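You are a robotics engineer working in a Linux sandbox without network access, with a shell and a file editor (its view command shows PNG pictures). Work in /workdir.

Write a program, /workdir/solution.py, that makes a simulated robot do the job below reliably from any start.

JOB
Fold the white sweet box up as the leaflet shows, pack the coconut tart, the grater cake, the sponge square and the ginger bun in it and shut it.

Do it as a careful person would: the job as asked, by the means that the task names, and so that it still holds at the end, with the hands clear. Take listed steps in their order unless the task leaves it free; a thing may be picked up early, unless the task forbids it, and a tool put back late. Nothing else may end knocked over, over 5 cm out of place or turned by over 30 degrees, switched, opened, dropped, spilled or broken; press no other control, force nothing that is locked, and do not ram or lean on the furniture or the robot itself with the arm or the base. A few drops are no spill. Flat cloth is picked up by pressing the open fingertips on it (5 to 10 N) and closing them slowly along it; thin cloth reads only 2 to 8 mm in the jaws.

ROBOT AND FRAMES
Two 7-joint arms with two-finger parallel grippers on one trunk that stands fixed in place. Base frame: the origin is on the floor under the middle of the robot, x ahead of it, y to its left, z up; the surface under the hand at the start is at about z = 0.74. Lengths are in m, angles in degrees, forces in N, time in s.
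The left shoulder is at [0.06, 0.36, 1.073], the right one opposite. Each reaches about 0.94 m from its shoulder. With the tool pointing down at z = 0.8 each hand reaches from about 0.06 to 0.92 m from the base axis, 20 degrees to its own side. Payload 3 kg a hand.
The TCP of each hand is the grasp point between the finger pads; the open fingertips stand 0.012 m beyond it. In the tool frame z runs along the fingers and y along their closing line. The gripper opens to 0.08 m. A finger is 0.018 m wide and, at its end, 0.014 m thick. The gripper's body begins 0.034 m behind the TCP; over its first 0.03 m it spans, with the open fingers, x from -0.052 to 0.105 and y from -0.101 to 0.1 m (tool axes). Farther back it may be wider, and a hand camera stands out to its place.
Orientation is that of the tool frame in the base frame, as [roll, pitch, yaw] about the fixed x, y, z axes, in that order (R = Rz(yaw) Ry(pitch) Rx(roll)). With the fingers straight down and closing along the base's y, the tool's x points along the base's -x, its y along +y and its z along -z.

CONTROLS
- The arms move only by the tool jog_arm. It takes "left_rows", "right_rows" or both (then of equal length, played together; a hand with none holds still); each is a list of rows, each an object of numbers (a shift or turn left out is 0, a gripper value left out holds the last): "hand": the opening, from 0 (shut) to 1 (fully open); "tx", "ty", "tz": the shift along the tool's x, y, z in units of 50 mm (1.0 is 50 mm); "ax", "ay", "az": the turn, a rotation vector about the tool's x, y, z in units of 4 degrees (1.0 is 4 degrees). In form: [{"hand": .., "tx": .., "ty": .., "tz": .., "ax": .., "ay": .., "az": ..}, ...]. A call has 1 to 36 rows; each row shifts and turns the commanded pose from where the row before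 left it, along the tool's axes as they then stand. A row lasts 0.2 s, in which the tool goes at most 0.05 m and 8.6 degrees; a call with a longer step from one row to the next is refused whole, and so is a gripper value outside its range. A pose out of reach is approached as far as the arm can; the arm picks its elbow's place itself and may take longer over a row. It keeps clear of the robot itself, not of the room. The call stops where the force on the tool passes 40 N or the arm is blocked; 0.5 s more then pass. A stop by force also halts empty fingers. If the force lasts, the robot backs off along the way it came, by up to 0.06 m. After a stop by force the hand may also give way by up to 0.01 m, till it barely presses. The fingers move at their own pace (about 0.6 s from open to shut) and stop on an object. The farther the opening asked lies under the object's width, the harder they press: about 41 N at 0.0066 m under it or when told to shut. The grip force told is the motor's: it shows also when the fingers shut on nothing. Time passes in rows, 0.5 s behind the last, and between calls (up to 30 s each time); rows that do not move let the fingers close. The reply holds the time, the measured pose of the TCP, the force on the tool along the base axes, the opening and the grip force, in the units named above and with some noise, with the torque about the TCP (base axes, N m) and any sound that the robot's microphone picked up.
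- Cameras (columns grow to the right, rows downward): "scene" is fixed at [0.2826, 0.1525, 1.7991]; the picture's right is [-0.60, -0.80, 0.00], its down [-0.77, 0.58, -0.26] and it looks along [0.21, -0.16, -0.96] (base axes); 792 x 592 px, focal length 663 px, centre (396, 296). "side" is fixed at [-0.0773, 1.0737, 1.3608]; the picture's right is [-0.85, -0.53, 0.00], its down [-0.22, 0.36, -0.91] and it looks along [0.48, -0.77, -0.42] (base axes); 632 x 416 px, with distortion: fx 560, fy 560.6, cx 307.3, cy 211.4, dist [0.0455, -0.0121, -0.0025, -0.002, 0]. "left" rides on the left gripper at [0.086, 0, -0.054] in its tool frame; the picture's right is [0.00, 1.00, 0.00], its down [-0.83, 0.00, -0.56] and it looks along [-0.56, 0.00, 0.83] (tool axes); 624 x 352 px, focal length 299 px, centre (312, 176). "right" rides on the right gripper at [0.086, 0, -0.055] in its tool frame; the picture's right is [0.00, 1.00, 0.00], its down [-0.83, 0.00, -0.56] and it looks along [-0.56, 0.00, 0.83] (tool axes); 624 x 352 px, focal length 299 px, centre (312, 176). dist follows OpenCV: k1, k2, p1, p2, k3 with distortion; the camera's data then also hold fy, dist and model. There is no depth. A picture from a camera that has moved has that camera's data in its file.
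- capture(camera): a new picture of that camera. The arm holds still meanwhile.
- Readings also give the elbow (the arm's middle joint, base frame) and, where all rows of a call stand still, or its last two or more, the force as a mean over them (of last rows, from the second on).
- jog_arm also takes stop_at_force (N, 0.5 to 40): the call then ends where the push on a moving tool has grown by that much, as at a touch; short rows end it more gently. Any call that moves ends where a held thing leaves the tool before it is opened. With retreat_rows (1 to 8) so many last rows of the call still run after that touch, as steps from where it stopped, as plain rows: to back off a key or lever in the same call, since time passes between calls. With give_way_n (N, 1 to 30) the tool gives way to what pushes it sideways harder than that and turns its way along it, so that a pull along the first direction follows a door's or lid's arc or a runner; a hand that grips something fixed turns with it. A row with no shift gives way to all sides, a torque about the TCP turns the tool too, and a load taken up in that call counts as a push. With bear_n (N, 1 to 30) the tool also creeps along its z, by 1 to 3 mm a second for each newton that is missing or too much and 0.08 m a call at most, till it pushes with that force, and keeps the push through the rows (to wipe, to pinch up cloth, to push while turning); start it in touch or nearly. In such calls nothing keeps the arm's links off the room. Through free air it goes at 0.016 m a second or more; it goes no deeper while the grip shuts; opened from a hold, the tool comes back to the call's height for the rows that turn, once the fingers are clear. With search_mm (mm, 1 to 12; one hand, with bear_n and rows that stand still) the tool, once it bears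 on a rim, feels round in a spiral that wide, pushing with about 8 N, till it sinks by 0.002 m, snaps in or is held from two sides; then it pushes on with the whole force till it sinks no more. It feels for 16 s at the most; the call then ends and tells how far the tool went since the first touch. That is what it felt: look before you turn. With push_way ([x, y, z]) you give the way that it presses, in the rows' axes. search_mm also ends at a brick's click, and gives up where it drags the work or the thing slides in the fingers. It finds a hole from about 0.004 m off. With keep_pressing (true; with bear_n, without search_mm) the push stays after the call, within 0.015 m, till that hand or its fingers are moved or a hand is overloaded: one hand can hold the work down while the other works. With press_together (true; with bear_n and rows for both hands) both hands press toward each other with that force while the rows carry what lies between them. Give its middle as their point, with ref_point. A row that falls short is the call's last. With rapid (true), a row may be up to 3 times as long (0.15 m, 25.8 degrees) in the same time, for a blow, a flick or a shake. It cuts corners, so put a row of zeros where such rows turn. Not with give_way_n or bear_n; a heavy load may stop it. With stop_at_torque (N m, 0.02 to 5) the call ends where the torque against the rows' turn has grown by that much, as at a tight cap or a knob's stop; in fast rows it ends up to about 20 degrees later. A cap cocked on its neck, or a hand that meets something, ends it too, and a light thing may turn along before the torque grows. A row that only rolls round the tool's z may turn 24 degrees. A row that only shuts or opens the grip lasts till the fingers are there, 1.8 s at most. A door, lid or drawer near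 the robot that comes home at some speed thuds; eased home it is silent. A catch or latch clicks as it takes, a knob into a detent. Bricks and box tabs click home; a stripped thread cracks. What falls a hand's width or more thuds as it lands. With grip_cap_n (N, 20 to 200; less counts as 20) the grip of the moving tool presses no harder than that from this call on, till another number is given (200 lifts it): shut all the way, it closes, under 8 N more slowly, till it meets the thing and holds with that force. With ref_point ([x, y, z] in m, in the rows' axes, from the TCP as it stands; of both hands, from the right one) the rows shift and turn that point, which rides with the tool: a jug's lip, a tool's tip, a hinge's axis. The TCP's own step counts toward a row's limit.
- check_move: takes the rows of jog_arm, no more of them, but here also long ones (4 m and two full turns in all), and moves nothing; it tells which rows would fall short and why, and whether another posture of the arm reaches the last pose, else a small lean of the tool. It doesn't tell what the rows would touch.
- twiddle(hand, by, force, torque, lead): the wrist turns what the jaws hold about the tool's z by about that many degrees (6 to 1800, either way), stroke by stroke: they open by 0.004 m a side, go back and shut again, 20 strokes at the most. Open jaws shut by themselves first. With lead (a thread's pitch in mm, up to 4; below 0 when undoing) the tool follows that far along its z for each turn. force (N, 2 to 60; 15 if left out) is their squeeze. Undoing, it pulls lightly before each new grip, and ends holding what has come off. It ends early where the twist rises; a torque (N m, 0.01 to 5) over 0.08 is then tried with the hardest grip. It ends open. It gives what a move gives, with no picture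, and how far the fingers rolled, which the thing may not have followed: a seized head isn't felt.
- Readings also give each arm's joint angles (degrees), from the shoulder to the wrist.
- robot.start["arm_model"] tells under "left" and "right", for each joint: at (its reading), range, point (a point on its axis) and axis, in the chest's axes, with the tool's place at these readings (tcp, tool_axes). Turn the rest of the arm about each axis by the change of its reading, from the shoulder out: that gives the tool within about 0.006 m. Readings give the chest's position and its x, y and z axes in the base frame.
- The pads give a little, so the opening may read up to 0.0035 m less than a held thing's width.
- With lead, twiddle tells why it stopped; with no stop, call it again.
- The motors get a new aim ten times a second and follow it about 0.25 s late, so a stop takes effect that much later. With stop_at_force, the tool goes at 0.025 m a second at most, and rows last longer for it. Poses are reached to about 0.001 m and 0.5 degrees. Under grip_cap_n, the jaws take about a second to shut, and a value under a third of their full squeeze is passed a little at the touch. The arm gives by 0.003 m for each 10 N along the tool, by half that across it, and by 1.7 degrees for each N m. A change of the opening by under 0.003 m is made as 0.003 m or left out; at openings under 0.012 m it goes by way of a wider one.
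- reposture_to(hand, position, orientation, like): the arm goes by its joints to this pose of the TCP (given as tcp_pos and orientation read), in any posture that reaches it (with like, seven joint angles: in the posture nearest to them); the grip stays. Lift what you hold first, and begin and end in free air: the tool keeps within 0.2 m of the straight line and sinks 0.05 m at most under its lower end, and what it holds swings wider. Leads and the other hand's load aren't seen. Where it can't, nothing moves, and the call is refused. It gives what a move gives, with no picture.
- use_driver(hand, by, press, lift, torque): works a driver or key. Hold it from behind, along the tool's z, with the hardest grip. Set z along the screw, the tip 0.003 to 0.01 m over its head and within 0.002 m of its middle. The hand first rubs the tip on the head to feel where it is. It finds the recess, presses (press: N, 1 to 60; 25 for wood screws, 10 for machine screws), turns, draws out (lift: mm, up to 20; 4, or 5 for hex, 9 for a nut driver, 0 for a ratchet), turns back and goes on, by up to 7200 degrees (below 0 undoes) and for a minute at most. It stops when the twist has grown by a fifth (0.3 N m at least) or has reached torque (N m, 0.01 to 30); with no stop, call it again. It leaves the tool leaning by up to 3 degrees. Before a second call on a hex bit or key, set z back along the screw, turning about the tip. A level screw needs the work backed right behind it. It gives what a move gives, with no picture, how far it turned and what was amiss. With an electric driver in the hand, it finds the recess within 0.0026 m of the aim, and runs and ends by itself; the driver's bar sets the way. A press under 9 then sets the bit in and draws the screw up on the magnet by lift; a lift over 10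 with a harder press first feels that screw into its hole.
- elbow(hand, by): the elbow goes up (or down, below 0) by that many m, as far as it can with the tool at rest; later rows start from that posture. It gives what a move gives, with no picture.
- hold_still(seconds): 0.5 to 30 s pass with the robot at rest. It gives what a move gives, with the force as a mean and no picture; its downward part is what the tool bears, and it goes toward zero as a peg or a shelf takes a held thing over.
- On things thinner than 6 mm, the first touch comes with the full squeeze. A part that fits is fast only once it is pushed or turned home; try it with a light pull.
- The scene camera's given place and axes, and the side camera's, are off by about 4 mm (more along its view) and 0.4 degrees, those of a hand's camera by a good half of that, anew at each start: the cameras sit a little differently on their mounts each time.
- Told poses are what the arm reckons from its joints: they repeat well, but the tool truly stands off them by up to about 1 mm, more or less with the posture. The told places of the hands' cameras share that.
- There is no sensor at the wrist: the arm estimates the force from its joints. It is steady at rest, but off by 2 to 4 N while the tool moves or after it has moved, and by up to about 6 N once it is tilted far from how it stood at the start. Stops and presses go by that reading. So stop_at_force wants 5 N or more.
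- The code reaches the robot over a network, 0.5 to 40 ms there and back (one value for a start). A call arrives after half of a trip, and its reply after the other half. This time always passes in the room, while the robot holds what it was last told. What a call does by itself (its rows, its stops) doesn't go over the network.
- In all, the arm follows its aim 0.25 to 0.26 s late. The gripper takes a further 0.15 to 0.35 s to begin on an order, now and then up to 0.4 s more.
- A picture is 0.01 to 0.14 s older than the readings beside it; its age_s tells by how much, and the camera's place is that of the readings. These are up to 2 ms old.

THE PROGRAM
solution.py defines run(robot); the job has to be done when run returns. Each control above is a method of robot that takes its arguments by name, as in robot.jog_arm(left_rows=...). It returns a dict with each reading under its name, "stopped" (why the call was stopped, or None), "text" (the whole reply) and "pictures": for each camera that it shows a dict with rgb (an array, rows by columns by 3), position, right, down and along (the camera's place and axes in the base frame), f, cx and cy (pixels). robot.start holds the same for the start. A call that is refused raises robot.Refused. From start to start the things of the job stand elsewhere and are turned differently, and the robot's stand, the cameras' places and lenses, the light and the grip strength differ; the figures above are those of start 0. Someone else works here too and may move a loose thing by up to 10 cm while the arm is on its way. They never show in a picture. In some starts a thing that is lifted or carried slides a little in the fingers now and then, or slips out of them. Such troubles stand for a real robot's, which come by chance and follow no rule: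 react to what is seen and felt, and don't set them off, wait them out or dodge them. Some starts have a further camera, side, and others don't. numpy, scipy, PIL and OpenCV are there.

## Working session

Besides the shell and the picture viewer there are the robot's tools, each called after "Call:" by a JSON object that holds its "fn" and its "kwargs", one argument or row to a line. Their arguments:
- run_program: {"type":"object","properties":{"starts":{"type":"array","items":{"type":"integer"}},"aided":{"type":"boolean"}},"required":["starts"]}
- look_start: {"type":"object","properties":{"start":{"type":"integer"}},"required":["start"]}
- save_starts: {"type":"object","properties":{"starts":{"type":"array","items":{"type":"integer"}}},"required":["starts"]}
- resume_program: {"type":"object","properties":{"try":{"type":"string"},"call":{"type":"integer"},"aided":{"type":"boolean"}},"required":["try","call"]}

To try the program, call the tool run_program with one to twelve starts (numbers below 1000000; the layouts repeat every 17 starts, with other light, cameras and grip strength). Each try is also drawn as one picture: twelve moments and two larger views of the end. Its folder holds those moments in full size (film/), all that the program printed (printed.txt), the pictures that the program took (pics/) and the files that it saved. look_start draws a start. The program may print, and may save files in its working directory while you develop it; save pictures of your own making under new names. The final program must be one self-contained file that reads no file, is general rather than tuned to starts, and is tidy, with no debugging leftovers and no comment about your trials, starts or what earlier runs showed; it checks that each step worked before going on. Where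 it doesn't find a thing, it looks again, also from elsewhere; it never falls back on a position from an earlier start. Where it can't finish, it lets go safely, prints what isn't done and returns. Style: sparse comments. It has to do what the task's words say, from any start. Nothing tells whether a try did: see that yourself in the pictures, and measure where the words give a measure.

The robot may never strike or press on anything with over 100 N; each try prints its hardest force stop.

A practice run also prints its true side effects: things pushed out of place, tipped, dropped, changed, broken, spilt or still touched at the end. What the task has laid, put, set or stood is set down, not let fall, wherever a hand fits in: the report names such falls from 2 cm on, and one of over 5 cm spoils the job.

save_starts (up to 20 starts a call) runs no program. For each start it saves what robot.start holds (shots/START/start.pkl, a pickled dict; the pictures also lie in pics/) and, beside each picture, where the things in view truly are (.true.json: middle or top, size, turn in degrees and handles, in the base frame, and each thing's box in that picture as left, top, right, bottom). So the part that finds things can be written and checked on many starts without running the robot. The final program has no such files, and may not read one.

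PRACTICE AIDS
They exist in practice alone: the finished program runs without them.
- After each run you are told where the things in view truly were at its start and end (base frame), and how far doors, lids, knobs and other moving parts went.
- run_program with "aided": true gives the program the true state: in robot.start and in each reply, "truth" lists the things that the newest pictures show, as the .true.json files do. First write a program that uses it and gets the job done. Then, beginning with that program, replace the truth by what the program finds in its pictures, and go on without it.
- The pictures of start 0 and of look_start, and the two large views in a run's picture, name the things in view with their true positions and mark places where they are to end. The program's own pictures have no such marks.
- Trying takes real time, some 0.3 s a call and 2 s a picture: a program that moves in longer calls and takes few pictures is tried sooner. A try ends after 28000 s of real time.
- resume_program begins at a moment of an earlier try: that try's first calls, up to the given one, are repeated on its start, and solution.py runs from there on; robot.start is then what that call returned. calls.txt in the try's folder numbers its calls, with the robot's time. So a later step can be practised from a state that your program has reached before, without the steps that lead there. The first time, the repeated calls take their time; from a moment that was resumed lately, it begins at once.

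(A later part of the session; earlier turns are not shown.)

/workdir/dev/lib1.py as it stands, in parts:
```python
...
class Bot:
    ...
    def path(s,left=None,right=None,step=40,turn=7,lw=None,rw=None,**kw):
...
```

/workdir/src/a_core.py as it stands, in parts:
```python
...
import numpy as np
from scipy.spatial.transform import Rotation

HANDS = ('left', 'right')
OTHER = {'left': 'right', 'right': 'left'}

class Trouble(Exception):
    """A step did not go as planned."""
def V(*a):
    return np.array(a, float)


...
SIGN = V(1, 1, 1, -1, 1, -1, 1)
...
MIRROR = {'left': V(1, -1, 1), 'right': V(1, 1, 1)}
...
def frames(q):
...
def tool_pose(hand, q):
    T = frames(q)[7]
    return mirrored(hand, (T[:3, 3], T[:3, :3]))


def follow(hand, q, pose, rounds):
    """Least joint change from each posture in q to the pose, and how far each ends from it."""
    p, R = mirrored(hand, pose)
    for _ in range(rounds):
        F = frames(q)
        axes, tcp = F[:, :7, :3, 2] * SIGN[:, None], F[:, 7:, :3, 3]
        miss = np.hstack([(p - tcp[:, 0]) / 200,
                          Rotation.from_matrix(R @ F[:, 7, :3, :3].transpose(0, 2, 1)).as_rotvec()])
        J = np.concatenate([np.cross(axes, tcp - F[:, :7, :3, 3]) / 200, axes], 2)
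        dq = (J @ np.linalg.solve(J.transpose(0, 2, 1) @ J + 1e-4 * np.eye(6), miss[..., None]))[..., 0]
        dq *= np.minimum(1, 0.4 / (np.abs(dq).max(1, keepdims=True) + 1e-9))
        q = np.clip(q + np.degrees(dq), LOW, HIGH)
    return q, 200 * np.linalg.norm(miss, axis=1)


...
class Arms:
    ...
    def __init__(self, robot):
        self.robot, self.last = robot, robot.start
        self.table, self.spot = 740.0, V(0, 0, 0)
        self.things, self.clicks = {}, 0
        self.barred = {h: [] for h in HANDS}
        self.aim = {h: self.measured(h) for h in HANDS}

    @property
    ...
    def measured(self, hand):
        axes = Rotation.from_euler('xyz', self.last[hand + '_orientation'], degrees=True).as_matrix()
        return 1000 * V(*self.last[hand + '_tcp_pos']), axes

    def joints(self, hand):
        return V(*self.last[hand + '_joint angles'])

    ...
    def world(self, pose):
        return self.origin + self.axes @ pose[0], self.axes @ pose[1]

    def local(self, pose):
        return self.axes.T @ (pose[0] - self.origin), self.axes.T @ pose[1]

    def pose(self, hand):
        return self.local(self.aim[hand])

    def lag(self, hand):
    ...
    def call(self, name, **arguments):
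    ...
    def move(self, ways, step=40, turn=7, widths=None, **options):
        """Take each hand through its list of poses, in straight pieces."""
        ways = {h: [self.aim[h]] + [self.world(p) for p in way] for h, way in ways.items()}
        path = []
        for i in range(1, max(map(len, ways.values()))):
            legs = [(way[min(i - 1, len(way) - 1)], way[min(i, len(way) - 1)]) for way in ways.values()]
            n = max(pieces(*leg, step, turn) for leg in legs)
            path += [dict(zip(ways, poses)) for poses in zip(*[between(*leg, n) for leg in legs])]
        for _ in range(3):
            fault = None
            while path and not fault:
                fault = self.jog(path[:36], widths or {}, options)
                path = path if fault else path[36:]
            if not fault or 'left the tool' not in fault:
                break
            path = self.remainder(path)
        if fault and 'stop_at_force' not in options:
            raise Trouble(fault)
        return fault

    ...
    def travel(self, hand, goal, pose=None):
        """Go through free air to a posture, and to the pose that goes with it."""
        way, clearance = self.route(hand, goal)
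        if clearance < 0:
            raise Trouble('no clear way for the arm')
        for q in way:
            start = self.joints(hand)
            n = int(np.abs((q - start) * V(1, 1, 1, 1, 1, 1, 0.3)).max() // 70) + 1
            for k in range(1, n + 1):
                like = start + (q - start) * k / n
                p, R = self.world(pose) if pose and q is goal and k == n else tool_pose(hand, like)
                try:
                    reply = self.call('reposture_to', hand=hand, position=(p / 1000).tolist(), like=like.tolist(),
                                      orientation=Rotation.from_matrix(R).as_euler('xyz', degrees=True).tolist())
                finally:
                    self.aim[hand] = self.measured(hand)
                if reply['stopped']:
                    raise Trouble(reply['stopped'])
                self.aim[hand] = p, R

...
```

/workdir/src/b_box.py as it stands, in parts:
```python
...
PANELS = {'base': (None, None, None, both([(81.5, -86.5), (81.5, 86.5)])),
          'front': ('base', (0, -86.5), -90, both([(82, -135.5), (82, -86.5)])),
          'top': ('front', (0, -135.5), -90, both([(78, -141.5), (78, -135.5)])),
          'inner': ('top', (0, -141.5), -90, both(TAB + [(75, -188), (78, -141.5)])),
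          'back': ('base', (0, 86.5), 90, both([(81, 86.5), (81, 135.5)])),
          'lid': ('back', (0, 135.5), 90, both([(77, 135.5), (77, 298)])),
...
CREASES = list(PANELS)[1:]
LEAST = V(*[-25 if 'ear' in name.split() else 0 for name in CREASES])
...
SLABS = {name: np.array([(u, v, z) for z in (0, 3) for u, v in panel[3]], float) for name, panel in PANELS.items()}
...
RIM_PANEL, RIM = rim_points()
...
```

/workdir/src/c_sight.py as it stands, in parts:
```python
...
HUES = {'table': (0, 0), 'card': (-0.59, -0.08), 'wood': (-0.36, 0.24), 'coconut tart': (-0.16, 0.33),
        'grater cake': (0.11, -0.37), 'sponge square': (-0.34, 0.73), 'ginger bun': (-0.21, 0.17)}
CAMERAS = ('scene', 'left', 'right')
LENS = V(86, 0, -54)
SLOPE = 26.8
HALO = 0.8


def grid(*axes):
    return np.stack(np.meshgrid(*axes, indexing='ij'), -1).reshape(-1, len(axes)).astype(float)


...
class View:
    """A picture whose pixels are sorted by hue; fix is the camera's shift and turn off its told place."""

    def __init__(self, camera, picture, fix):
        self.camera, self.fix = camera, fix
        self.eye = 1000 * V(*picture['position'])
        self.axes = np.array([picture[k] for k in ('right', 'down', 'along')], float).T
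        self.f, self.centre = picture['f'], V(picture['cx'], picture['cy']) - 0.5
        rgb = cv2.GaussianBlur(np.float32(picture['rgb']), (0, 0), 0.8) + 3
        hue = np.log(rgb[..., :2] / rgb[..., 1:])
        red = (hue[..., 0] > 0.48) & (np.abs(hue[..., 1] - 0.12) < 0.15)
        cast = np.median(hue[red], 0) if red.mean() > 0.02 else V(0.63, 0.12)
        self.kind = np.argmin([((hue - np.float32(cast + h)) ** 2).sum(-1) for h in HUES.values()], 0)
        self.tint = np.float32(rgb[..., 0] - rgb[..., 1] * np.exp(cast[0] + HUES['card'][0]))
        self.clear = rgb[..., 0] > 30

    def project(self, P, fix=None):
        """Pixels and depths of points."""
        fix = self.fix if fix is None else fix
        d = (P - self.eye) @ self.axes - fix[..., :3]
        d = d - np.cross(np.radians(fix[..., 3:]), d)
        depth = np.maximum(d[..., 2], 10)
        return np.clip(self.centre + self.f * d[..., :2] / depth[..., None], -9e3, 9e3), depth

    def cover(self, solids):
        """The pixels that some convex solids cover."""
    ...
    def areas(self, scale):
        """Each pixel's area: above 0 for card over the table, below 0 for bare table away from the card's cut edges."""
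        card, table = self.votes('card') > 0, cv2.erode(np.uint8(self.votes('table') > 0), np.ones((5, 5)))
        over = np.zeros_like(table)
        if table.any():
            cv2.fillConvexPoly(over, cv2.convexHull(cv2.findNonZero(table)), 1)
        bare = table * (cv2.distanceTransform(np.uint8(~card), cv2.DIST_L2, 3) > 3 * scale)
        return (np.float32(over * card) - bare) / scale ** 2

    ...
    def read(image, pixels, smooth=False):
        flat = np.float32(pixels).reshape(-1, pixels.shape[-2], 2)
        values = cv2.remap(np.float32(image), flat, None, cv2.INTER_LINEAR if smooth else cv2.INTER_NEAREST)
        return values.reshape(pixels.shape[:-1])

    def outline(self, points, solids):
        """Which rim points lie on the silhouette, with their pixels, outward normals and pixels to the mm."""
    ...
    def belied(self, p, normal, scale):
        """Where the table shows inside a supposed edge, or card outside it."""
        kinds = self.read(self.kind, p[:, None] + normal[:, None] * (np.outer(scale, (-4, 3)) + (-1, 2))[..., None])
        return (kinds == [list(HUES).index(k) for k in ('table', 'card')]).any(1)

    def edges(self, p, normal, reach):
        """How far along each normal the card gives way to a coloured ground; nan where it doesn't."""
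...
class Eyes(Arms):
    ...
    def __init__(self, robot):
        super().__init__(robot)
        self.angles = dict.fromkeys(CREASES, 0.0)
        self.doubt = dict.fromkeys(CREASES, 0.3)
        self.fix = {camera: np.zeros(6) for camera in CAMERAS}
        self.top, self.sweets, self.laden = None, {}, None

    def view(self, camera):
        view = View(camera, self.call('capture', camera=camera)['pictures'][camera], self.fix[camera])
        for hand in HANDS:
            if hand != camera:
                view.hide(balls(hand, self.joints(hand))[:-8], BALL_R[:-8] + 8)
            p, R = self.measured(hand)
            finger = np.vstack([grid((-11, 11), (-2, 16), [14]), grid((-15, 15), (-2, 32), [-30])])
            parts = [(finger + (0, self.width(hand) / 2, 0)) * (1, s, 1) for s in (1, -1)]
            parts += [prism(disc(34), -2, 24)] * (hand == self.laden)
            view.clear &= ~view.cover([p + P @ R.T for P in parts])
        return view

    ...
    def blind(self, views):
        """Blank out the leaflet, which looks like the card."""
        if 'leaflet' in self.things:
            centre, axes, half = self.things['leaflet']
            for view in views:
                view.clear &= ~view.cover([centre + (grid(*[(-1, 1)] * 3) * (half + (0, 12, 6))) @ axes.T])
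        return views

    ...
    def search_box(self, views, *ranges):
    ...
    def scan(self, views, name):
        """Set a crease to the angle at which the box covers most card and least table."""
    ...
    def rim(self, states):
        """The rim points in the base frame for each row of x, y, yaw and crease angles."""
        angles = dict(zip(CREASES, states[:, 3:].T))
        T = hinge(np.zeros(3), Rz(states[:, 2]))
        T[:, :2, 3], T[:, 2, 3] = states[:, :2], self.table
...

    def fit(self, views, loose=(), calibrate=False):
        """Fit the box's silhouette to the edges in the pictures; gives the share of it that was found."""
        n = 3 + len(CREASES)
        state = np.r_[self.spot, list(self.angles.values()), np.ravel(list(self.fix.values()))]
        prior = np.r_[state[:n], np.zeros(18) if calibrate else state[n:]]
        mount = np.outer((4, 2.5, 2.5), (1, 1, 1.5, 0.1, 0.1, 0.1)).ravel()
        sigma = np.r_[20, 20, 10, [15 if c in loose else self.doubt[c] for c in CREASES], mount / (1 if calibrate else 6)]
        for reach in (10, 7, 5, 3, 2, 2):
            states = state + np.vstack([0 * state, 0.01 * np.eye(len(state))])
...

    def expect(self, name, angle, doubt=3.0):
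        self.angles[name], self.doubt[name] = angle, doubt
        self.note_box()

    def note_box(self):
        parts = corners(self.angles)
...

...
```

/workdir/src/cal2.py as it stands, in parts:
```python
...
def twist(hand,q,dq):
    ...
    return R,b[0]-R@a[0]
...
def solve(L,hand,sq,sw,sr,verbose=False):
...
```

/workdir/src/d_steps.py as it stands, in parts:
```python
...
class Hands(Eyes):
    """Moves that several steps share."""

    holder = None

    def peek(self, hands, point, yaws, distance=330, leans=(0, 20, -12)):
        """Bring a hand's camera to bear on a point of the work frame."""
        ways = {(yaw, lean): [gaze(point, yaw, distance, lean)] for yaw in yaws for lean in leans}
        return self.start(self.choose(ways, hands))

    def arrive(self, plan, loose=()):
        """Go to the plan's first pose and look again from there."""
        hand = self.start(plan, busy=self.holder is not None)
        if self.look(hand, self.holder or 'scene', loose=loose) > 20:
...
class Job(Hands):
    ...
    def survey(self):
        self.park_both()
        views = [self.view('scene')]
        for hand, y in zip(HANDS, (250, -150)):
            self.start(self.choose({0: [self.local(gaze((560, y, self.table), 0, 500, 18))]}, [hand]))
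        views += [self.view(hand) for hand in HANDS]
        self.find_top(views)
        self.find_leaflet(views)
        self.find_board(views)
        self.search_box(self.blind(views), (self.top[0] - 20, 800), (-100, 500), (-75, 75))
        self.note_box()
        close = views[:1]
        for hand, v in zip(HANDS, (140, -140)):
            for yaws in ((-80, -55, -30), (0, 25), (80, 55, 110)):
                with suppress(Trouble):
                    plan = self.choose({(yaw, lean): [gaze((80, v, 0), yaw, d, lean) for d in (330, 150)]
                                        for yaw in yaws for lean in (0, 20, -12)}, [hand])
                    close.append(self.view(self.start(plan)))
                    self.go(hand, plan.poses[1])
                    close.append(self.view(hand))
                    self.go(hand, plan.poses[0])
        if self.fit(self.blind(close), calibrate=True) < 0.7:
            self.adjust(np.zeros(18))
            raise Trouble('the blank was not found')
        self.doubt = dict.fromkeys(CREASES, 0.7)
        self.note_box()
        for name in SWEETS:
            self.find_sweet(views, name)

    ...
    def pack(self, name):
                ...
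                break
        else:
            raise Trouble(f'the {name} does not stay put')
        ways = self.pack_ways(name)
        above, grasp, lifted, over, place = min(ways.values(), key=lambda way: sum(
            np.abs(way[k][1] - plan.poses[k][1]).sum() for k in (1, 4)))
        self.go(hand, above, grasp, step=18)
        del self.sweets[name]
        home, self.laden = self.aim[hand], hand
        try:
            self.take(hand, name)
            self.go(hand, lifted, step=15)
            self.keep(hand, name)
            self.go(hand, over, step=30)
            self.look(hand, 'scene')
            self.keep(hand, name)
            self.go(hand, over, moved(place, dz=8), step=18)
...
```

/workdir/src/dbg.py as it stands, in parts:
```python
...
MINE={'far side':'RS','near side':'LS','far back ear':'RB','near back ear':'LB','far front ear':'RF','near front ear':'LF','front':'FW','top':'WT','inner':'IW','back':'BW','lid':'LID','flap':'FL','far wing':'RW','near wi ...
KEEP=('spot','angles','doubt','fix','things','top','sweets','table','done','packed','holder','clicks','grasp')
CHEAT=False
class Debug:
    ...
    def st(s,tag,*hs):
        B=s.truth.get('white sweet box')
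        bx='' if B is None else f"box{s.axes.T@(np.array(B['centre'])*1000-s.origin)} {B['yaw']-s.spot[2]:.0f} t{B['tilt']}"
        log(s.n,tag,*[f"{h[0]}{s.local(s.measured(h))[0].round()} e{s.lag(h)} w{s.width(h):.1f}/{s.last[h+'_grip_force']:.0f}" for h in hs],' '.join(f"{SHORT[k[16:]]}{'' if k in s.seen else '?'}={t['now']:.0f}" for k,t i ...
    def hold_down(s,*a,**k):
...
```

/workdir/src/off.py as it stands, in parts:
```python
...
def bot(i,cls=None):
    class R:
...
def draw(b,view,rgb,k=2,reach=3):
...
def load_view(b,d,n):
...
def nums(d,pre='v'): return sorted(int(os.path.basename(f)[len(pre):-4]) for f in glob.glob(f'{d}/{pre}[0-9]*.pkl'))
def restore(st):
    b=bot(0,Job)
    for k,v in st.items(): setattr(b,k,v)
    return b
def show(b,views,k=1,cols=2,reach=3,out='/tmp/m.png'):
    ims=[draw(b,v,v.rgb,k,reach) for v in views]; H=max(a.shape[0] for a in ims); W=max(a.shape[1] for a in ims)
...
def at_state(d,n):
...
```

```bash
cd /workdir && cp -r src src_v1 && python - <<'E'
import re
def sub(f,a,b,n=1):
    s=open(f).read(); assert s.count(a)>=1,(f,a); assert n==0 or s.count(a)==n,(f,a,s.count(a)); open(f,'w').write(s.replace(a,b))
A,C,D='src/a_core.py','src/c_sight.py','src/d_steps.py'
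sub(A,'''def follow(hand, q, pose, rounds):''','''def screws(hand, q):
    """For each joint, the turn w and shift v for one degree: a point p of the hand goes by w x p + v."""
    F, m = frames(q)[:7], MIRROR[hand]
    w = np.radians(F[:, :3, 2] * SIGN[:, None] * m * m.prod())
    return np.hstack([w, np.cross(F[:, :3, 3] * m, w)])


def follow(hand, q, pose, rounds):''')
sub(A,'''        self.barred = {h: [] for h in HANDS}
''','''        self.barred = {h: [] for h in HANDS}
        self.fix = {camera: np.zeros(13) for camera in CAMERAS}
''')
sub(A,'''OTHER = {''','''CAMERAS = ('scene', *HANDS)
OTHER = {''')
sub(C,'''CAMERAS = ('scene', 'left', 'right')
''','')
sub(A,'''    def pose(self, hand):
        return self.local(self.aim[hand])
''','''    def true(self, hand, pose, sign=1, q=None):
        """Where the tool truly is at a pose that the arm tells; with sign -1, the other way round."""
        w, v = np.split(sign * self.fix[hand][6:] @ screws(hand, self.joints(hand) if q is None else q), 2)
        return pose[0] + np.cross(w, pose[0]) + v, Rotation.from_rotvec(w).as_matrix() @ pose[1]

    def pose(self, hand):
        return self.local(self.true(hand, self.aim[hand]))
''')
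sub(A,'''[self.world(p) for p in way] for h, way''','''[self.true(h, self.world(p), -1) for p in way] for h, way''')
sub(A,'''                p, R = self.world(pose) if pose and q is goal and k == n else tool_pose(hand, like)
''','''                last = pose and q is goal and k == n
                p, R = self.true(hand, self.world(pose), -1, like) if last else tool_pose(hand, like)
''')
sub(C,'''    """A picture whose pixels are sorted by hue; fix is the camera's shift and turn off its told place."""

    def __init__(self, camera, picture, fix):
        self.camera, self.fix = camera, fix
''','''    """A picture whose pixels are sorted by hue; fix holds the camera's shift and turn, and its arm's joint offsets."""

    def __init__(self, camera, picture, fix, screws):
        self.camera, self.fix, self.screws = camera, fix, screws
''')
sub(C,'''        d = (P - self.eye) @ self.axes - fix[..., :3]
        d = d - np.cross(np.radians(fix[..., 3:]), d)
''','''        twist = fix[..., 6:] @ self.screws
        d = (P - np.cross(twist[..., :3], P) - twist[..., 3:] - self.eye) @ self.axes - fix[..., :3]
        d = d - np.cross(np.radians(fix[..., 3:6]), d)
''')
sub(C,'''        self.clear = rgb[..., 0] > 30
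''','''        self.clear, self.over = rgb[..., 0] > 30, None
''')
sub(C,'''        over = np.zeros_like(table)
        if table.any():
            cv2.fillConvexPoly(over, cv2.convexHull(cv2.findNonZero(table)), 1)
''','')
sub(C,'''np.float32(over * card)''','''np.float32(self.over & card)''')
sub(C,'''        """Where the table shows inside a supposed edge, or card outside it."""
        kinds = self.read(self.kind, p[:, None] + normal[:, None] * (np.outer(scale, (-4, 3)) + (-1, 2))[..., None])
        return (kinds == [list(HUES).index(k) for k in ('table', 'card')]).any(1)
''','''        """Where the table shows inside a supposed edge, or card on the table outside it."""
        probe = p[:, None] + normal[:, None] * (np.outer(scale, (-4, 3)) + (-1, 2))[..., None]
        return ((self.read(self.kind, probe) == [list(HUES).index(k) for k in ('table', 'card')])
                * self.read(self.over, probe)).any(1)
''')
sub(C,'''        self.fix = {camera: np.zeros(6) for camera in CAMERAS}
        self.top, self.sweets, self.laden = None, {}, None
''','''        self.top, self.sweets, self.laden, self.holder = None, {}, None, None
        self.trust = block_diag(*map(self.first_trust, CAMERAS))

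    def first_trust(self, camera):
        """The inverse covariance of a camera's fix: an arm's joints may be off, but its tool is not, much."""
        mount = np.outer(4 if camera == 'scene' else 2.5, (1, 1, 1.5, 0.1, 0.1, 0.1))[0]
        trust = np.diag(np.r_[mount, np.full(7, SQ)] ** -2)
        if camera in HANDS:
            w, v = np.split(screws(camera, self.joints(camera)), 2, 1)
            shift = (np.cross(w, self.aim[camera][0]) + v) / S0
            trust[6:, 6:] += shift @ shift.T
        return trust
''')
sub(C,'''HALO = 0.8
''','''HALO = 0.8
SQ, S0, LEARN, HELD = 0.25, 0.8, 0.3, 1.5
''')
sub(A,'''from scipy.spatial''','''from scipy.linalg import block_diag, cholesky
from scipy.spatial''')
sub(C,'''        view = View(camera, self.call('capture', camera=camera)['pictures'][camera], self.fix[camera])
''','''        view = View(camera, self.call('capture', camera=camera)['pictures'][camera], self.fix[camera],
                    screws(camera, self.joints(camera)) if camera in HANDS else np.zeros((7, 6)))
''')
sub(C,'''            p, R = self.measured(hand)
''','''            p, R = self.true(hand, self.measured(hand))
''')
sub(C,'''        """Blank out the leaflet, which looks like the card."""
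        if 'leaflet' in self.things:
            centre, axes, half = self.things['leaflet']
            for view in views:
''','''        """Mark the table in the pictures and blank out the leaflet: it and the floor look like the card."""
        x, low, high = self.top
        for view in views:
            view.over = view.cover([grid((x + 8, 1100), (low + 10, high - 10), [self.table])])
            if 'leaflet' in self.things:
                centre, axes, half = self.things['leaflet']
''')
s=open(C).read()
a=s.index('    def fit(self'); b=s.index('    def expect(')
s=s[:a]+'''    def fit(self, views, loose=(), slack=20.0):
        """Fit the box's silhouette to the edges in the pictures; gives the share of it that was found."""
        n = 3 + len(CREASES)
        state = prior = np.r_[self.spot, list(self.angles.values()), np.ravel(list(self.fix.values()))]
        sigma = np.r_[slack, slack, 0.4 * slack, [15 if c in loose else self.doubt[c] for c in CREASES]]
        root = block_diag(np.diag(1 / sigma), cholesky(self.trust))
        for reach in (10, 7, 5, 3, 2, 2):
            states = state + np.vstack([0 * state, 0.01 * np.eye(len(state))])
            self.adjust(state[n:])
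            T = self.rim(states[:, :n])
            points = np.einsum('nij,nkj->nki', T[0, RIM_PANEL], RIM)
            solids = [P @ M[:, :3].T + M[:, 3] for P, M in zip(SLABS.values(), T[0])]
            A, b, hits, faults = [root], [root @ (prior - state)], 0, 0
            for view in views:
                index, p, normal, scale = view.outline(points, solids)
                if not len(index):
                    continue
                miss = view.edges(p, normal, np.clip(reach * scale, 2, 22)) / scale
                noise = np.hypot(0.7, 0.5 / scale)
                hit = np.abs(miss) < 2.5 * noise
                hits, faults = hits + hit.sum(), faults + (view.belied(p, normal, scale) & ~hit).sum()
                k = n + 13 * CAMERAS.index(view.camera)
                moves = view.project(np.einsum('snij,nj->sni', T[:, RIM_PANEL[index]], RIM[index, 0]),
                                     states[:, None, k:k + 13])[0]
                J = ((moves[1:] - moves[0]) * normal).sum(-1).T / 0.01 / scale[:, None]
                weight = np.nan_to_num(1 / (2 * noise) / np.hypot(1, miss / np.maximum(0.4 * reach, noise)))
                A.append(J * weight[:, None])
                b.append(np.nan_to_num(miss) * weight)
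            A = np.vstack(A)
            spread = np.linalg.inv(A.T @ A)
            state = state + spread @ A.T @ np.concatenate(b)
        self.spot, self.angles = state[:3], dict(zip(CREASES, np.maximum(state[3:n], LEAST)))
        self.spread = dict(zip(('x', 'y', 'yaw', *CREASES), np.sqrt(np.diag(spread))))
        self.lesson = state[n:], np.linalg.inv(spread[n:, n:])
        self.adjust(prior[n:])
        return hits / (hits + faults + 5)

    def adjust(self, fixes):
        for camera, fix in zip(CAMERAS, fixes.reshape(3, -1)):
            self.fix[camera][:] = fix

    def learn(self, weight):
        """Take over, with some weight, what the last fit tells of the cameras and the arms."""
        (fixes, trust), old = self.lesson, np.ravel(list(self.fix.values()))
        self.trust += weight * (trust - self.trust)
        self.adjust(old + np.linalg.solve(self.trust, weight * trust @ (fixes - old)))

    def look(self, *cameras, loose=(), views=None):
        """Measure the box, and anew the loose creases; gives how far it is from where it was thought to be."""
        views = views or self.views(*cameras)
        spot, angles = self.spot.copy(), dict(self.angles)
        for attempt in range(3):
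            slack = HELD if self.holder and not attempt else 20
            if attempt:
                self.spot, self.angles = spot.copy(), dict(angles)
            if attempt == 2:
                self.search_box(views, *[(x - d, x + d) for x, d in zip(spot, (135, 135, 49))])
            for name in loose if attempt else ():
                self.scan(views, name)
            share = self.fit(views, loose, slack)
            if not attempt and share > 0.7 and loose:
                for name in loose:
                    self.scan(views, name)
                share = self.fit(views, loose, slack)
            if share > 0.7:
                self.doubt = {c: min(8 if c in loose else d, 1 + self.spread[c]) for c, d in self.doubt.items()}
                self.learn(LEARN * (share > 0.85))
                self.note_box()
                return np.linalg.norm((self.spot - spot) * (1, 1, 2))
        self.spot, self.angles = spot, angles
        raise Trouble('the box does not look as it should')

'''+s[b:]
open(C,'w').write(s)
sub(D,'''        if self.fit(self.blind(close), calibrate=True) < 0.7:
            self.adjust(np.zeros(18))
            raise Trouble('the blank was not found')
''','''        if self.fit(self.blind(close)) < 0.7:
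            raise Trouble('the blank was not found')
        self.learn(1)
''')
sub(D,'''    holder = None

''','')
sub(D,'''        home, self.laden = self.aim[hand], hand''','''        home, self.laden = self.world(grasp), hand''')
sub('src/dbg.py',"'doubt','fix',","'doubt','fix','trust',")
sub('src/dbg.py',"s.local(s.measured(h))[0].round()","s.local(s.true(h,s.measured(h)))[0].round()")
sub('src/off.py',"    for k,v in st.items(): setattr(b,k,v)\n","    for k,v in st.items(): setattr(b,k,v)\n    b.fix={c:np.r_[f,np.zeros(13-len(f))] for c,f in b.fix.items()}\n")
E
cat > src/chain.py <<'E'
# chain.py dirs: redo survey and all looks of runs; errors of the tool relative to the box
import sys; sys.path.insert(0,'/workdir/src')
import off
from off import *
def load(d):
    n=nums(d,'state')[1]; b=at_state(d,n); vs=[k for k in nums(d) if k<=n]
    views=b.blind([load_view(b,d,k) for k in vs]); S=(b,[views[0]]+views[3:]); L=[]
    for n in nums(d,'look'):
        st,vs,loose,T,F=pickle.load(open(f'{d}/look{n}.pkl','rb'))
        if F is None: continue
        c=restore(st); views=c.blind([load_view(c,d,k) for k in vs]); L.append((n,st,views,loose,T,F,c.last))
    return S,L
def fresh(d,S,L):
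    b=bot(int(d.split('start')[1])%17,Job)
    for k in ('things','top'): setattr(b,k,getattr(S[0],k))
    b.spot=S[0].spot.copy()
    for v in S[1]+[v for l in L for v in l[2]]: v.fix=b.fix[v.camera]
    return b
def reference(d,S,L):
    f=f'{d}/ref.pkl'
    if not os.path.exists(f):
        b=fresh(d,S,L)
        for rep in range(2):
            if rep: b.trust=block_diag(*map(b.first_trust,CAMERAS))+.1*b.trust
            b.spot=L[0][5]; b.angles=dict.fromkeys(CREASES,0.); b.doubt=dict.fromkeys(CREASES,.3); b.fit(S[1],slack=.3); b.learn(1)
            for n,st,views,loose,T,F,last in L:
                b.spot,b.angles=F,{**st['angles'],**T}; b.doubt={c:.3 if c in T else 3 for c in CREASES}
                if b.fit(views,slack=.4)>.8: b.learn(1)
        pickle.dump(b.fix,open(f,'wb'))
    return pickle.load(open(f,'rb'))
def chain(d,S,L,ref,verbose=False):
    b=fresh(d,S,L); b.fit(S[1]); b.learn(1); E=[]
    for n,st,views,loose,T,F,last in L:
        if np.abs(st['spot']-b.spot).max()>12: b.spot=st['spot']
        b.angles,b.doubt,b.holder,b.last=dict(st['angles']),dict(st['doubt']),st.get('holder'),last
        try: b.look(views=views,loose=loose)
        except Trouble: print('  fail',d,n); continue
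        h=[v.camera for v in views if v.camera in HANDS][0]; told=b.measured(h); told=(V(*told[0][:2],790),told[1])
        est=b.local(b.true(h,told))[0]; keep=b.fix,b.spot; b.fix,b.spot=ref,F; tru=b.local(b.true(h,told))[0]; b.fix,b.spot=keep
        E.append(np.r_[tru-est,b.spot[2]-F[2]])
        if verbose: print(n,''.join(v.camera[0] for v in views),E[-1],b.spot-F,{k:(round(b.angles[k]),round(T.get(k,0))) for k in loose})
    return np.array(E)
if __name__=='__main__':
    sets=[tuple(map(float,a.split(','))) for a in sys.argv[1:] if ',' in a]
    for d in [a for a in sys.argv[1:] if '/' in a]:
        S,L=load(d); ref=reference(d,S,L); np.set_printoptions(precision=2); print(d,len(L),ref['left'][6:],ref['right'][6:]); np.set_printoptions(precision=1)
        for p in sets:
            off.SQ,off.S0,off.LEARN,off.HELD=p
            E=chain(d,S,L,ref,'v' in sys.argv); print('  ',p,'rms',np.sqrt((E**2).mean(0)),'max',np.abs(E).max(0),'mean',E.mean(0),flush=True)
E
P="0.001,0.8,0,20 0.25,0.8,0,20 0.25,0.8,0.3,20 0.25,0.8,0.3,1.5 0.25,5,0.3,1.5"
(python src/chain.py $P runs/092_start7 runs/088_start3 runs/092_start8 > /tmp/a.txt 2>&1 &  python src/chain.py $P runs/092_start10 runs/092_start1 runs/092_start2 > /tmp/b.txt 2>&1; wait); cat /tmp/a.txt /tmp/b.txt
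```

```text
runs/092_start7 32 [-0.02 -0.09  0.01  0.09  0.    0.05  0.1 ] [-0.69  0.11  0.89 -0.23  0.1   0.04  0.14]
   (0.001, 0.8, 0.0, 20.0) rms [2.3 2.1 0.7 0.5] max [9.2 4.  2.3 2.3] mean [-0.1 -0.8  0.4 -0.2]
   (0.25, 0.8, 0.0, 20.0) rms [2.3 1.4 0.3 0.5] max [10.8  3.2  0.8  2.1] mean [-0.3 -0.1  0.2 -0.1]
   (0.25, 0.8, 0.3, 20.0) rms [2.2 1.1 0.4 0.4] max [11.7  3.2  1.   2.1] mean [-0.1 -0.1 -0.1 -0.1]
   (0.25, 0.8, 0.3, 1.5) rms [0.9 0.8 0.4 0.2] max [3.2 1.7 1.  0.5] mean [ 0.1 -0.2 -0.1 -0.1]
   (0.25, 5.0, 0.3, 1.5) rms [0.9 0.7 0.7 0.2] max [3.1 1.5 1.5 0.5] mean [ 0.1 -0.1 -0.3  0. ]
runs/088_start3 35 [ 0.02 -0.02 -0.07 -0.01  0.07 -0.05 -0.05] [ 0.13 -0.08 -0.05 -0.09  0.05 -0.01 -0.03]
   (0.001, 0.8, 0.0, 20.0) rms [0.7 1.3 1.  0.2] max [1.6 4.  1.7 0.4] mean [-0.1 -0.9  0.8  0.1]
   (0.25, 0.8, 0.0, 20.0) rms [0.8 0.7 0.7 0.3] max [3.5 2.4 1.4 1.4] mean [-0.  -0.3  0.7  0.1]
   (0.25, 0.8, 0.3, 20.0) rms [0.8 0.8 0.6 0.3] max [3.6 2.3 1.  1.4] mean [-0.  -0.4  0.6  0.1]
   (0.25, 0.8, 0.3, 1.5) rms [0.5 0.7 0.6 0.2] max [1.1 2.2 1.  0.4] mean [ 0.1 -0.5  0.6  0.1]
   (0.25, 5.0, 0.3, 1.5) rms [0.5 0.7 0.7 0.2] max [1.1 2.2 1.  0.4] mean [ 0.1 -0.5  0.7  0.1]
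runs/092_start8 14 [ 0.06 -0.01 -0.07  0.07  0.04 -0.03  0.07] [-0.07  0.03  0.15 -0.09 -0.02  0.08  0.1 ]
   (0.001, 0.8, 0.0, 20.0) rms [0.6 0.9 0.3 0.2] max [1.8 1.7 0.5 0.6] mean [ 0.1 -0.5 -0.2 -0. ]
   (0.25, 0.8, 0.0, 20.0) rms [0.6 0.8 0.5 0.2] max [2.  2.2 0.6 0.7] mean [ 0.2 -0.5 -0.4 -0. ]
   (0.25, 0.8, 0.3, 20.0) rms [0.6 0.8 0.5 0.2] max [2.  2.  0.5 0.7] mean [ 0.2 -0.5 -0.4  0. ]
   (0.25, 0.8, 0.3, 1.5) rms [0.5 0.7 0.5 0.2] max [1.4 1.2 0.5 0.4] mean [ 0.2 -0.5 -0.4  0. ]
   (0.25, 5.0, 0.3, 1.5) rms [0.5 0.7 0.7 0.2] max [1.3 1.2 0.9 0.4] mean [ 0.2 -0.5 -0.6  0. ]
runs/092_start10 33 [ 0.03 -0.1  -0.05  0.2  -0.02 -0.05  0.02] [-0.01  0.13  0.05 -0.25 -0.01  0.07  0.08]
   (0.001, 0.8, 0.0, 20.0) rms [2.3 0.9 0.2 0.6] max [8.8 2.5 0.6 1.8] mean [-0.3 -0.1 -0.1 -0.4]
   (0.25, 0.8, 0.0, 20.0) rms [2.1 0.9 0.4 0.4] max [8.7 3.1 0.6 1.5] mean [-0.4 -0.1 -0.4 -0.2]
   (0.25, 0.8, 0.3, 20.0) rms [2.3 0.8 0.4 0.4] max [9.2 3.2 0.6 1.6] mean [-0.4 -0.1 -0.3 -0.2]
   (0.25, 0.8, 0.3, 1.5) rms [1.8 0.8 0.4 0.3] max [7.9 2.2 0.6 1.2] mean [-0.3 -0.3 -0.3 -0.1]
   (0.25, 5.0, 0.3, 1.5) rms [1.8 0.8 0.5 0.3] max [7.8 2.2 0.9 1.2] mean [-0.3 -0.3 -0.4 -0.1]
runs/092_start1 34 [-0.07  0.   -0.04  0.07  0.05 -0.05 -0.12] [-0.02  0.12 -0.02 -0.05 -0.08 -0.14 -0.03]
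   (0.001, 0.8, 0.0, 20.0) rms [1.7 0.8 0.5 0.4] max [7.4 2.3 1.  1.6] mean [-0.3 -0.3 -0.5 -0.3]
   (0.25, 0.8, 0.0, 20.0) rms [1.7 0.8 0.5 0.4] max [7.4 2.1 1.1 1.5] mean [-0.2 -0.5 -0.3 -0.2]
   (0.25, 0.8, 0.3, 20.0) rms [1.7 0.8 0.3 0.3] max [7.1 2.2 0.7 1.4] mean [-0.2 -0.4 -0.2 -0.1]
   (0.25, 0.8, 0.3, 1.5) rms [1.5 0.8 0.3 0.3] max [6.  2.  0.6 1.1] mean [-0.2 -0.4 -0.2 -0.1]
   (0.25, 5.0, 0.3, 1.5) rms [1.4 0.8 0.2 0.3] max [5.8 1.9 0.4 1.1] mean [-0.2 -0.4  0.  -0.2]
runs/092_start2 32 [-0.1   0.01  0.05 -0.01  0.06  0.07 -0.01] [ 0.07  0.13  0.04 -0.12 -0.09  0.17  0.1 ]
   (0.001, 0.8, 0.0, 20.0) rms [1.5 0.8 0.6 0.2] max [6.1 1.8 1.1 0.7] mean [-0.   0.1 -0.4  0.1]
   (0.25, 0.8, 0.0, 20.0) rms [1.3 0.7 0.6 0.2] max [5.1 1.6 1.  0.6] mean [-0.1  0.  -0.5 -0. ]
   (0.25, 0.8, 0.3, 20.0) rms [1.3 0.7 0.5 0.2] max [5.1 1.6 0.8 0.7] mean [-0.1  0.  -0.5 -0. ]
   (0.25, 0.8, 0.3, 1.5) rms [1.1 0.6 0.5 0.1] max [3.7 1.2 0.8 0.4] mean [-0.1  0.1 -0.5 -0. ]
   (0.25, 5.0, 0.3, 1.5) rms [1.  0.6 0.8 0.1] max [3.6 1.3 1.3 0.4] mean [-0.1  0.  -0.7 -0. ]
```

```bash
cd /workdir && cat > /tmp/p.py <<'E'
import sys; sys.path.insert(0,'/workdir/src')
from chain import *
ims=[]
for d,n in (('runs/092_start10',290),('runs/092_start1',310)):
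    st,vs,loose,T,F=pickle.load(open(f'{d}/look{n}.pkl','rb')); b=restore(st); b.fix=pickle.load(open(f'{d}/ref.pkl','rb'))
    v=b.blind([load_view(b,d,vs[0])])[0]; b.angles.update(T); b.spot=F; print(b.angles)
    ims.append(draw(b,v,v.rgb,3,5)[560:1056,200:1300])
cv2.imwrite('/tmp/m.png',np.vstack(ims))
E
python /tmp/p.py
```

```text
{'front': 38.5, 'top': 26.3, 'inner': 4.7, 'back': -0.1, 'lid': 0.4, 'flap': np.float64(0.25996600983337426), 'far side': np.float64(87.26406951842573), 'far back ear': 88.3, 'far front ear': 63.1, 'far wing': 0.2, 'near side': np.float64(87.62887740586253), 'near back ear': 88.5, 'near front ear': 62.9, 'near wing': np.float64(0.6906462752080851)}
{'front': 39.6, 'top': 22.2, 'inner': 8.8, 'back': -0.1, 'lid': 0.5, 'flap': np.float64(0.5208577378958206), 'far side': np.float64(86.40493482992603), 'far back ear': 88.0, 'far front ear': 63.8, 'far wing': 0.4, 'near side': np.float64(86.92337119319413), 'near back ear': 88.3, 'near front ear': 64.1, 'near wing': np.float64(1.7271295349556044)}
```

View /tmp/m.png

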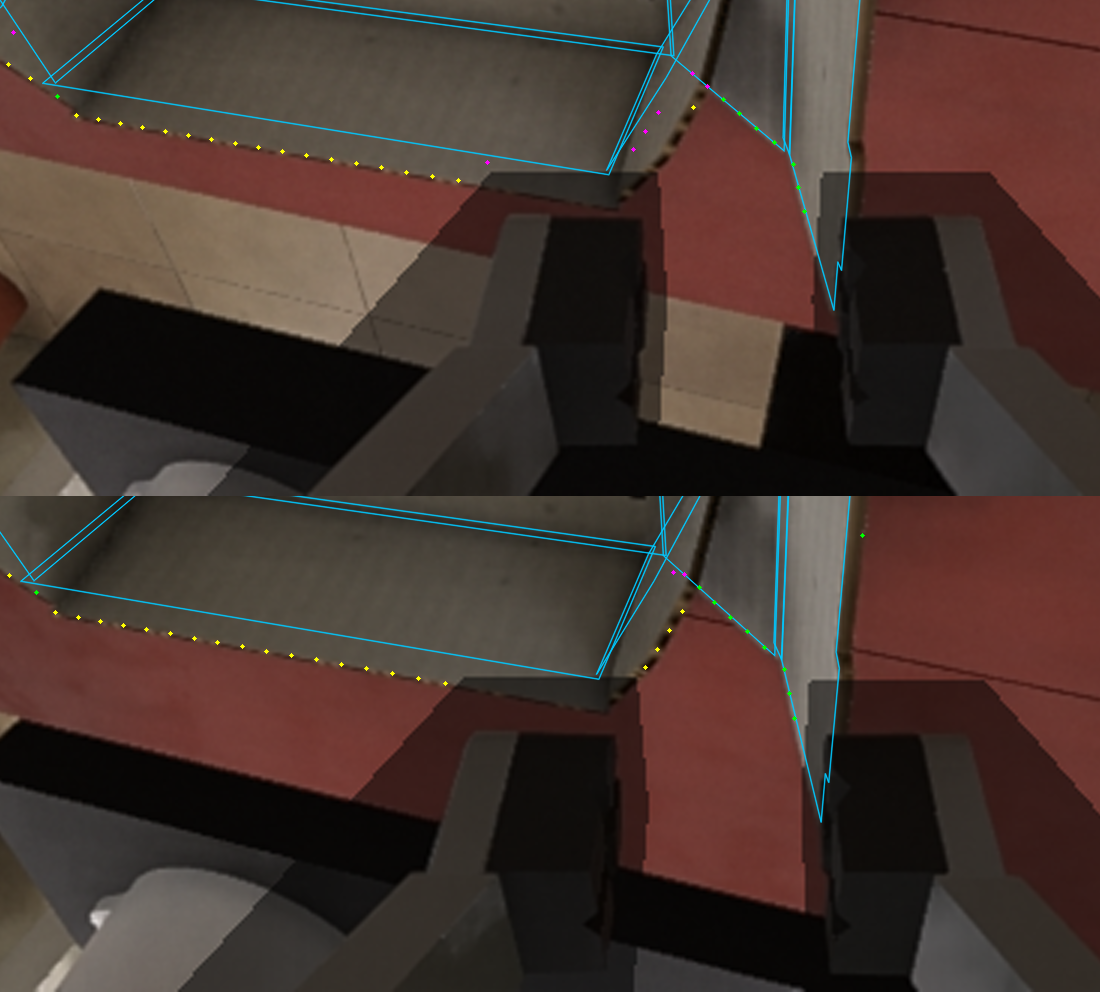

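```bash
cd /workdir && cat > /tmp/p.py <<'E'
import sys; sys.path.insert(0,'/workdir/src')
from chain import *
for d in ('runs/092_start10','runs/092_start1'):
  for n in nums(d,'look')[13:]:
    st,vs,loose,T,F=pickle.load(open(f'{d}/look{n}.pkl','rb'))
    print(n,loose,*[f"{st['angles'][k]:.0f}~{st['doubt'][k]:.1f}({T.get(k,0):.0f})" for k in ('far side','near side','far back ear','near back ear')],end=' | ')
  print()
E
python /tmp/p.py
```

```text
158 () 72~1.6(69) 62~1.7(60) -1~0.7(1) 0~0.7(0) | 161 () 72~1.6(69) 62~1.7(60) -1~0.7(1) 0~0.7(0) | 167 () 72~1.6(69) 63~1.7(60) -1~0.7(1) 0~0.7(0) | 175 ('far side',) 84~3.0(83) 62~1.7(60) -8~5.0(-6) 0~0.7(0) | 178 () 84~8.0(83) 61~1.7(60) -8~5.0(0) 0~0.7(0) | 186 ('near side',) 85~4.6(83) 84~3.0(83) -8~5.0(0) -8~5.0(-7) | 189 () 85~2.7(83) 85~8.0(0) -8~5.0(-6) -8~5.0(0) | 201 ('far back ear',) 85~2.7(84) 86~2.6(83) 90~3.0(88) -8~2.6(-7) | 204 () 86~2.0(0) 86~2.6(83) 88~4.3(0) -8~2.6(-7) | 216 ('near back ear',) 86~2.0(84) 84~1.9(83) 88~4.3(88) 90~3.0(89) | 222 () 86~2.0(0) 84~1.9(0) 90~2.3(88) 90~8.0(89) | 228 () 86~1.6(0) 86~1.6(0) 90~2.3(88) 91~8.0(89) | 240 ('far front ear',) 86~1.6(0) 86~1.6(0) 90~2.3(88) 91~8.0(88) | 243 () 87~1.6(0) 86~1.6(0) 90~2.3(88) 91~8.0(88) | 255 ('near front ear',) 87~1.6(0) 85~1.6(0) 90~2.3(88) 91~8.0(88) | 258 () 87~1.6(0) 86~1.6(0) 90~2.3(88) 92~8.0(88) | 267 ['top'] 87~1.6(0) 86~1.6(0) 90~2.3(88) 92~8.0(88) | 276 ['top'] 87~1.6(0) 87~1.6(0) 90~2.3(88) 92~8.0(88) | 290 ('front', 'top') 87~1.6(0) 88~1.6(0) 90~2.3(88) 92~8.0(88) | 293 () 87~1.6(0) 83~1.6(0) 90~2.3(88) 89~8.0(88) | 
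160 ('near side',) 64~1.7(60) 62~3.0(61) -0~0.7(1) 0~0.7(0) | 163 () 62~1.7(60) 63~1.8(61) -0~0.7(1) 0~0.7(0) | 173 () 62~1.7(61) 63~1.8(61) -0~0.7(1) 0~0.7(0) | 177 () 63~1.7(61) 63~1.8(61) -0~0.7(1) -0~0.7(0) | 183 () 63~1.7(61) 63~1.8(61) -0~0.7(1) 0~0.7(0) | 191 ('far side',) 84~3.0(83) 63~1.8(61) -8~5.0(-6) -0~0.7(0) | 199 () 83~1.9(83) 63~1.8(61) -8~5.0(0) -0~0.7(0) | 207 ('near side',) 83~1.9(83) 84~3.0(84) -8~2.3(0) -8~5.0(-9) | 215 () 85~1.9(83) 91~8.0(0) -7~2.2(-6) -7~5.0(0) | 227 ('far back ear',) 85~1.9(83) 86~2.6(84) 90~3.0(88) -9~2.8(-9) | 233 () 85~1.9(0) 86~2.6(84) 89~3.6(0) -9~2.8(-9) | 245 ('near back ear',) 85~1.9(83) 85~1.8(84) 89~3.6(88) 90~3.0(88) | 251 () 85~1.9(0) 85~1.8(0) 89~2.2(88) 90~8.0(88) | 257 () 85~1.8(0) 86~1.7(0) 89~2.2(88) 90~8.0(88) | 269 ('far front ear',) 86~1.8(84) 86~1.7(0) 89~2.2(88) 90~8.0(88) | 272 () 86~1.8(0) 86~1.7(0) 90~2.2(88) 90~8.0(88) | 284 ('near front ear',) 86~1.8(0) 86~1.7(0) 90~2.2(88) 90~8.0(88) | 287 () 86~1.8(0) 86~1.7(0) 90~2.2(88) 91~8.0(88) | 296 ['top'] 86~1.8(0) 87~1.7(0) 90~2.2(88) 91~8.0(88) | 310 ('front', 'top') 86~1.8(0) 87~1.7(0) 90~2.2(88) 91~8.0(88) | 313 () 86~1.8(0) 81~1.7(0) 90~2.2(88) 85~8.0(88) | 
```

```bash
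cd /workdir && cat > /tmp/p.py <<'E'
import sys; sys.path.insert(0,'/workdir/src')
from chain import *
ims=[]
for d,n in (('runs/092_start10',240),('runs/092_start10',267),('runs/092_start1',269),('runs/092_start2',227),('runs/088_start3',242),('runs/092_start7',237)):
    st,vs,loose,T,F=pickle.load(open(f'{d}/look{n}.pkl','rb')); b=restore(st); b.fix=pickle.load(open(f'{d}/ref.pkl','rb'))
    v=b.blind([load_view(b,d,vs[0])])[0]; b.angles.update({'far side':83.6,'near side':83.6}); b.angles.update(T); b.spot=F
    T=b.rim(np.r_[b.spot,list(b.angles.values())][None]); pts=np.einsum('nij,nkj->nki',T[0,RIM_PANEL],RIM)
    i,p,nr,sc=v.outline(pts,b.solids(b.angles)); m=v.edges(p,nr,np.clip(4*sc,2,22))
    w=((p-v.project(pts[i,2])[0])*nr).sum(1)
    for k,name in enumerate(PANELS):
        s=(RIM_PANEL[i]==k)&~np.isnan(m)
        if s.sum()>8 and 'side' in name:
            line=p[s,None]+nr[s,None]*np.arange(-10,6)[:,None]
            print(d[-6:],n,name,s.sum(),'scale %.1f cut %.1fpx miss %.1fpx'%(sc[s].mean(),w[s].mean(),np.median(m[s])),np.int32(v.read(v.tint,line,True).mean(0)),np.int32(v.read(v.rgb[...,1],line,True).mean(0)))
            c=np.int32(p[s][s.sum()//2]); im=cv2.copyMakeBorder(v.rgb[...,::-1],40,40,40,40,0)[c[1]+15:c[1]+65,c[0]+15:c[0]+65]; ims.append(cv2.resize(im,None,fx=5,fy=5,interpolation=cv2.INTER_NEAREST))
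cv2.imwrite('/tmp/m.png',np.hstack(ims[:7]))
E
python /tmp/p.py
```

```text
tart10 240 far side 10 scale 1.6 cut 3.1px miss -3.4px [-4 -5 -5 -4 -4 -1  4 13 22 30 36 39 40 40 40 40] [109 111 112 113 116 115  90  54  48  64  64  62  62  62  62  62]
start1 269 far side 10 scale 1.6 cut 3.2px miss -1.2px [-5 -5 -5 -5 -5 -5 -4 -2  2  9 17 25 30 33 34 34] [107 108 110 111 112 114 117 113  91  59  45  53  57  56  56  56]
start3 242 far side 10 scale 1.6 cut 3.2px miss -2.4px [-7 -7 -7 -7 -7 -6 -2  5 17 29 39 47 51 52 53 53] [141 141 144 145 145 150 148 111  64  55  79  83  80  79  80  80]
start7 237 far side 9 scale 1.6 cut 3.2px miss -3.6px [-5 -5 -6 -5 -3  1 10 19 29 37 43 46 47 48 47 47] [133 134 137 139 140 131  91  55  59  78  79  78  76  76  77  78]
```

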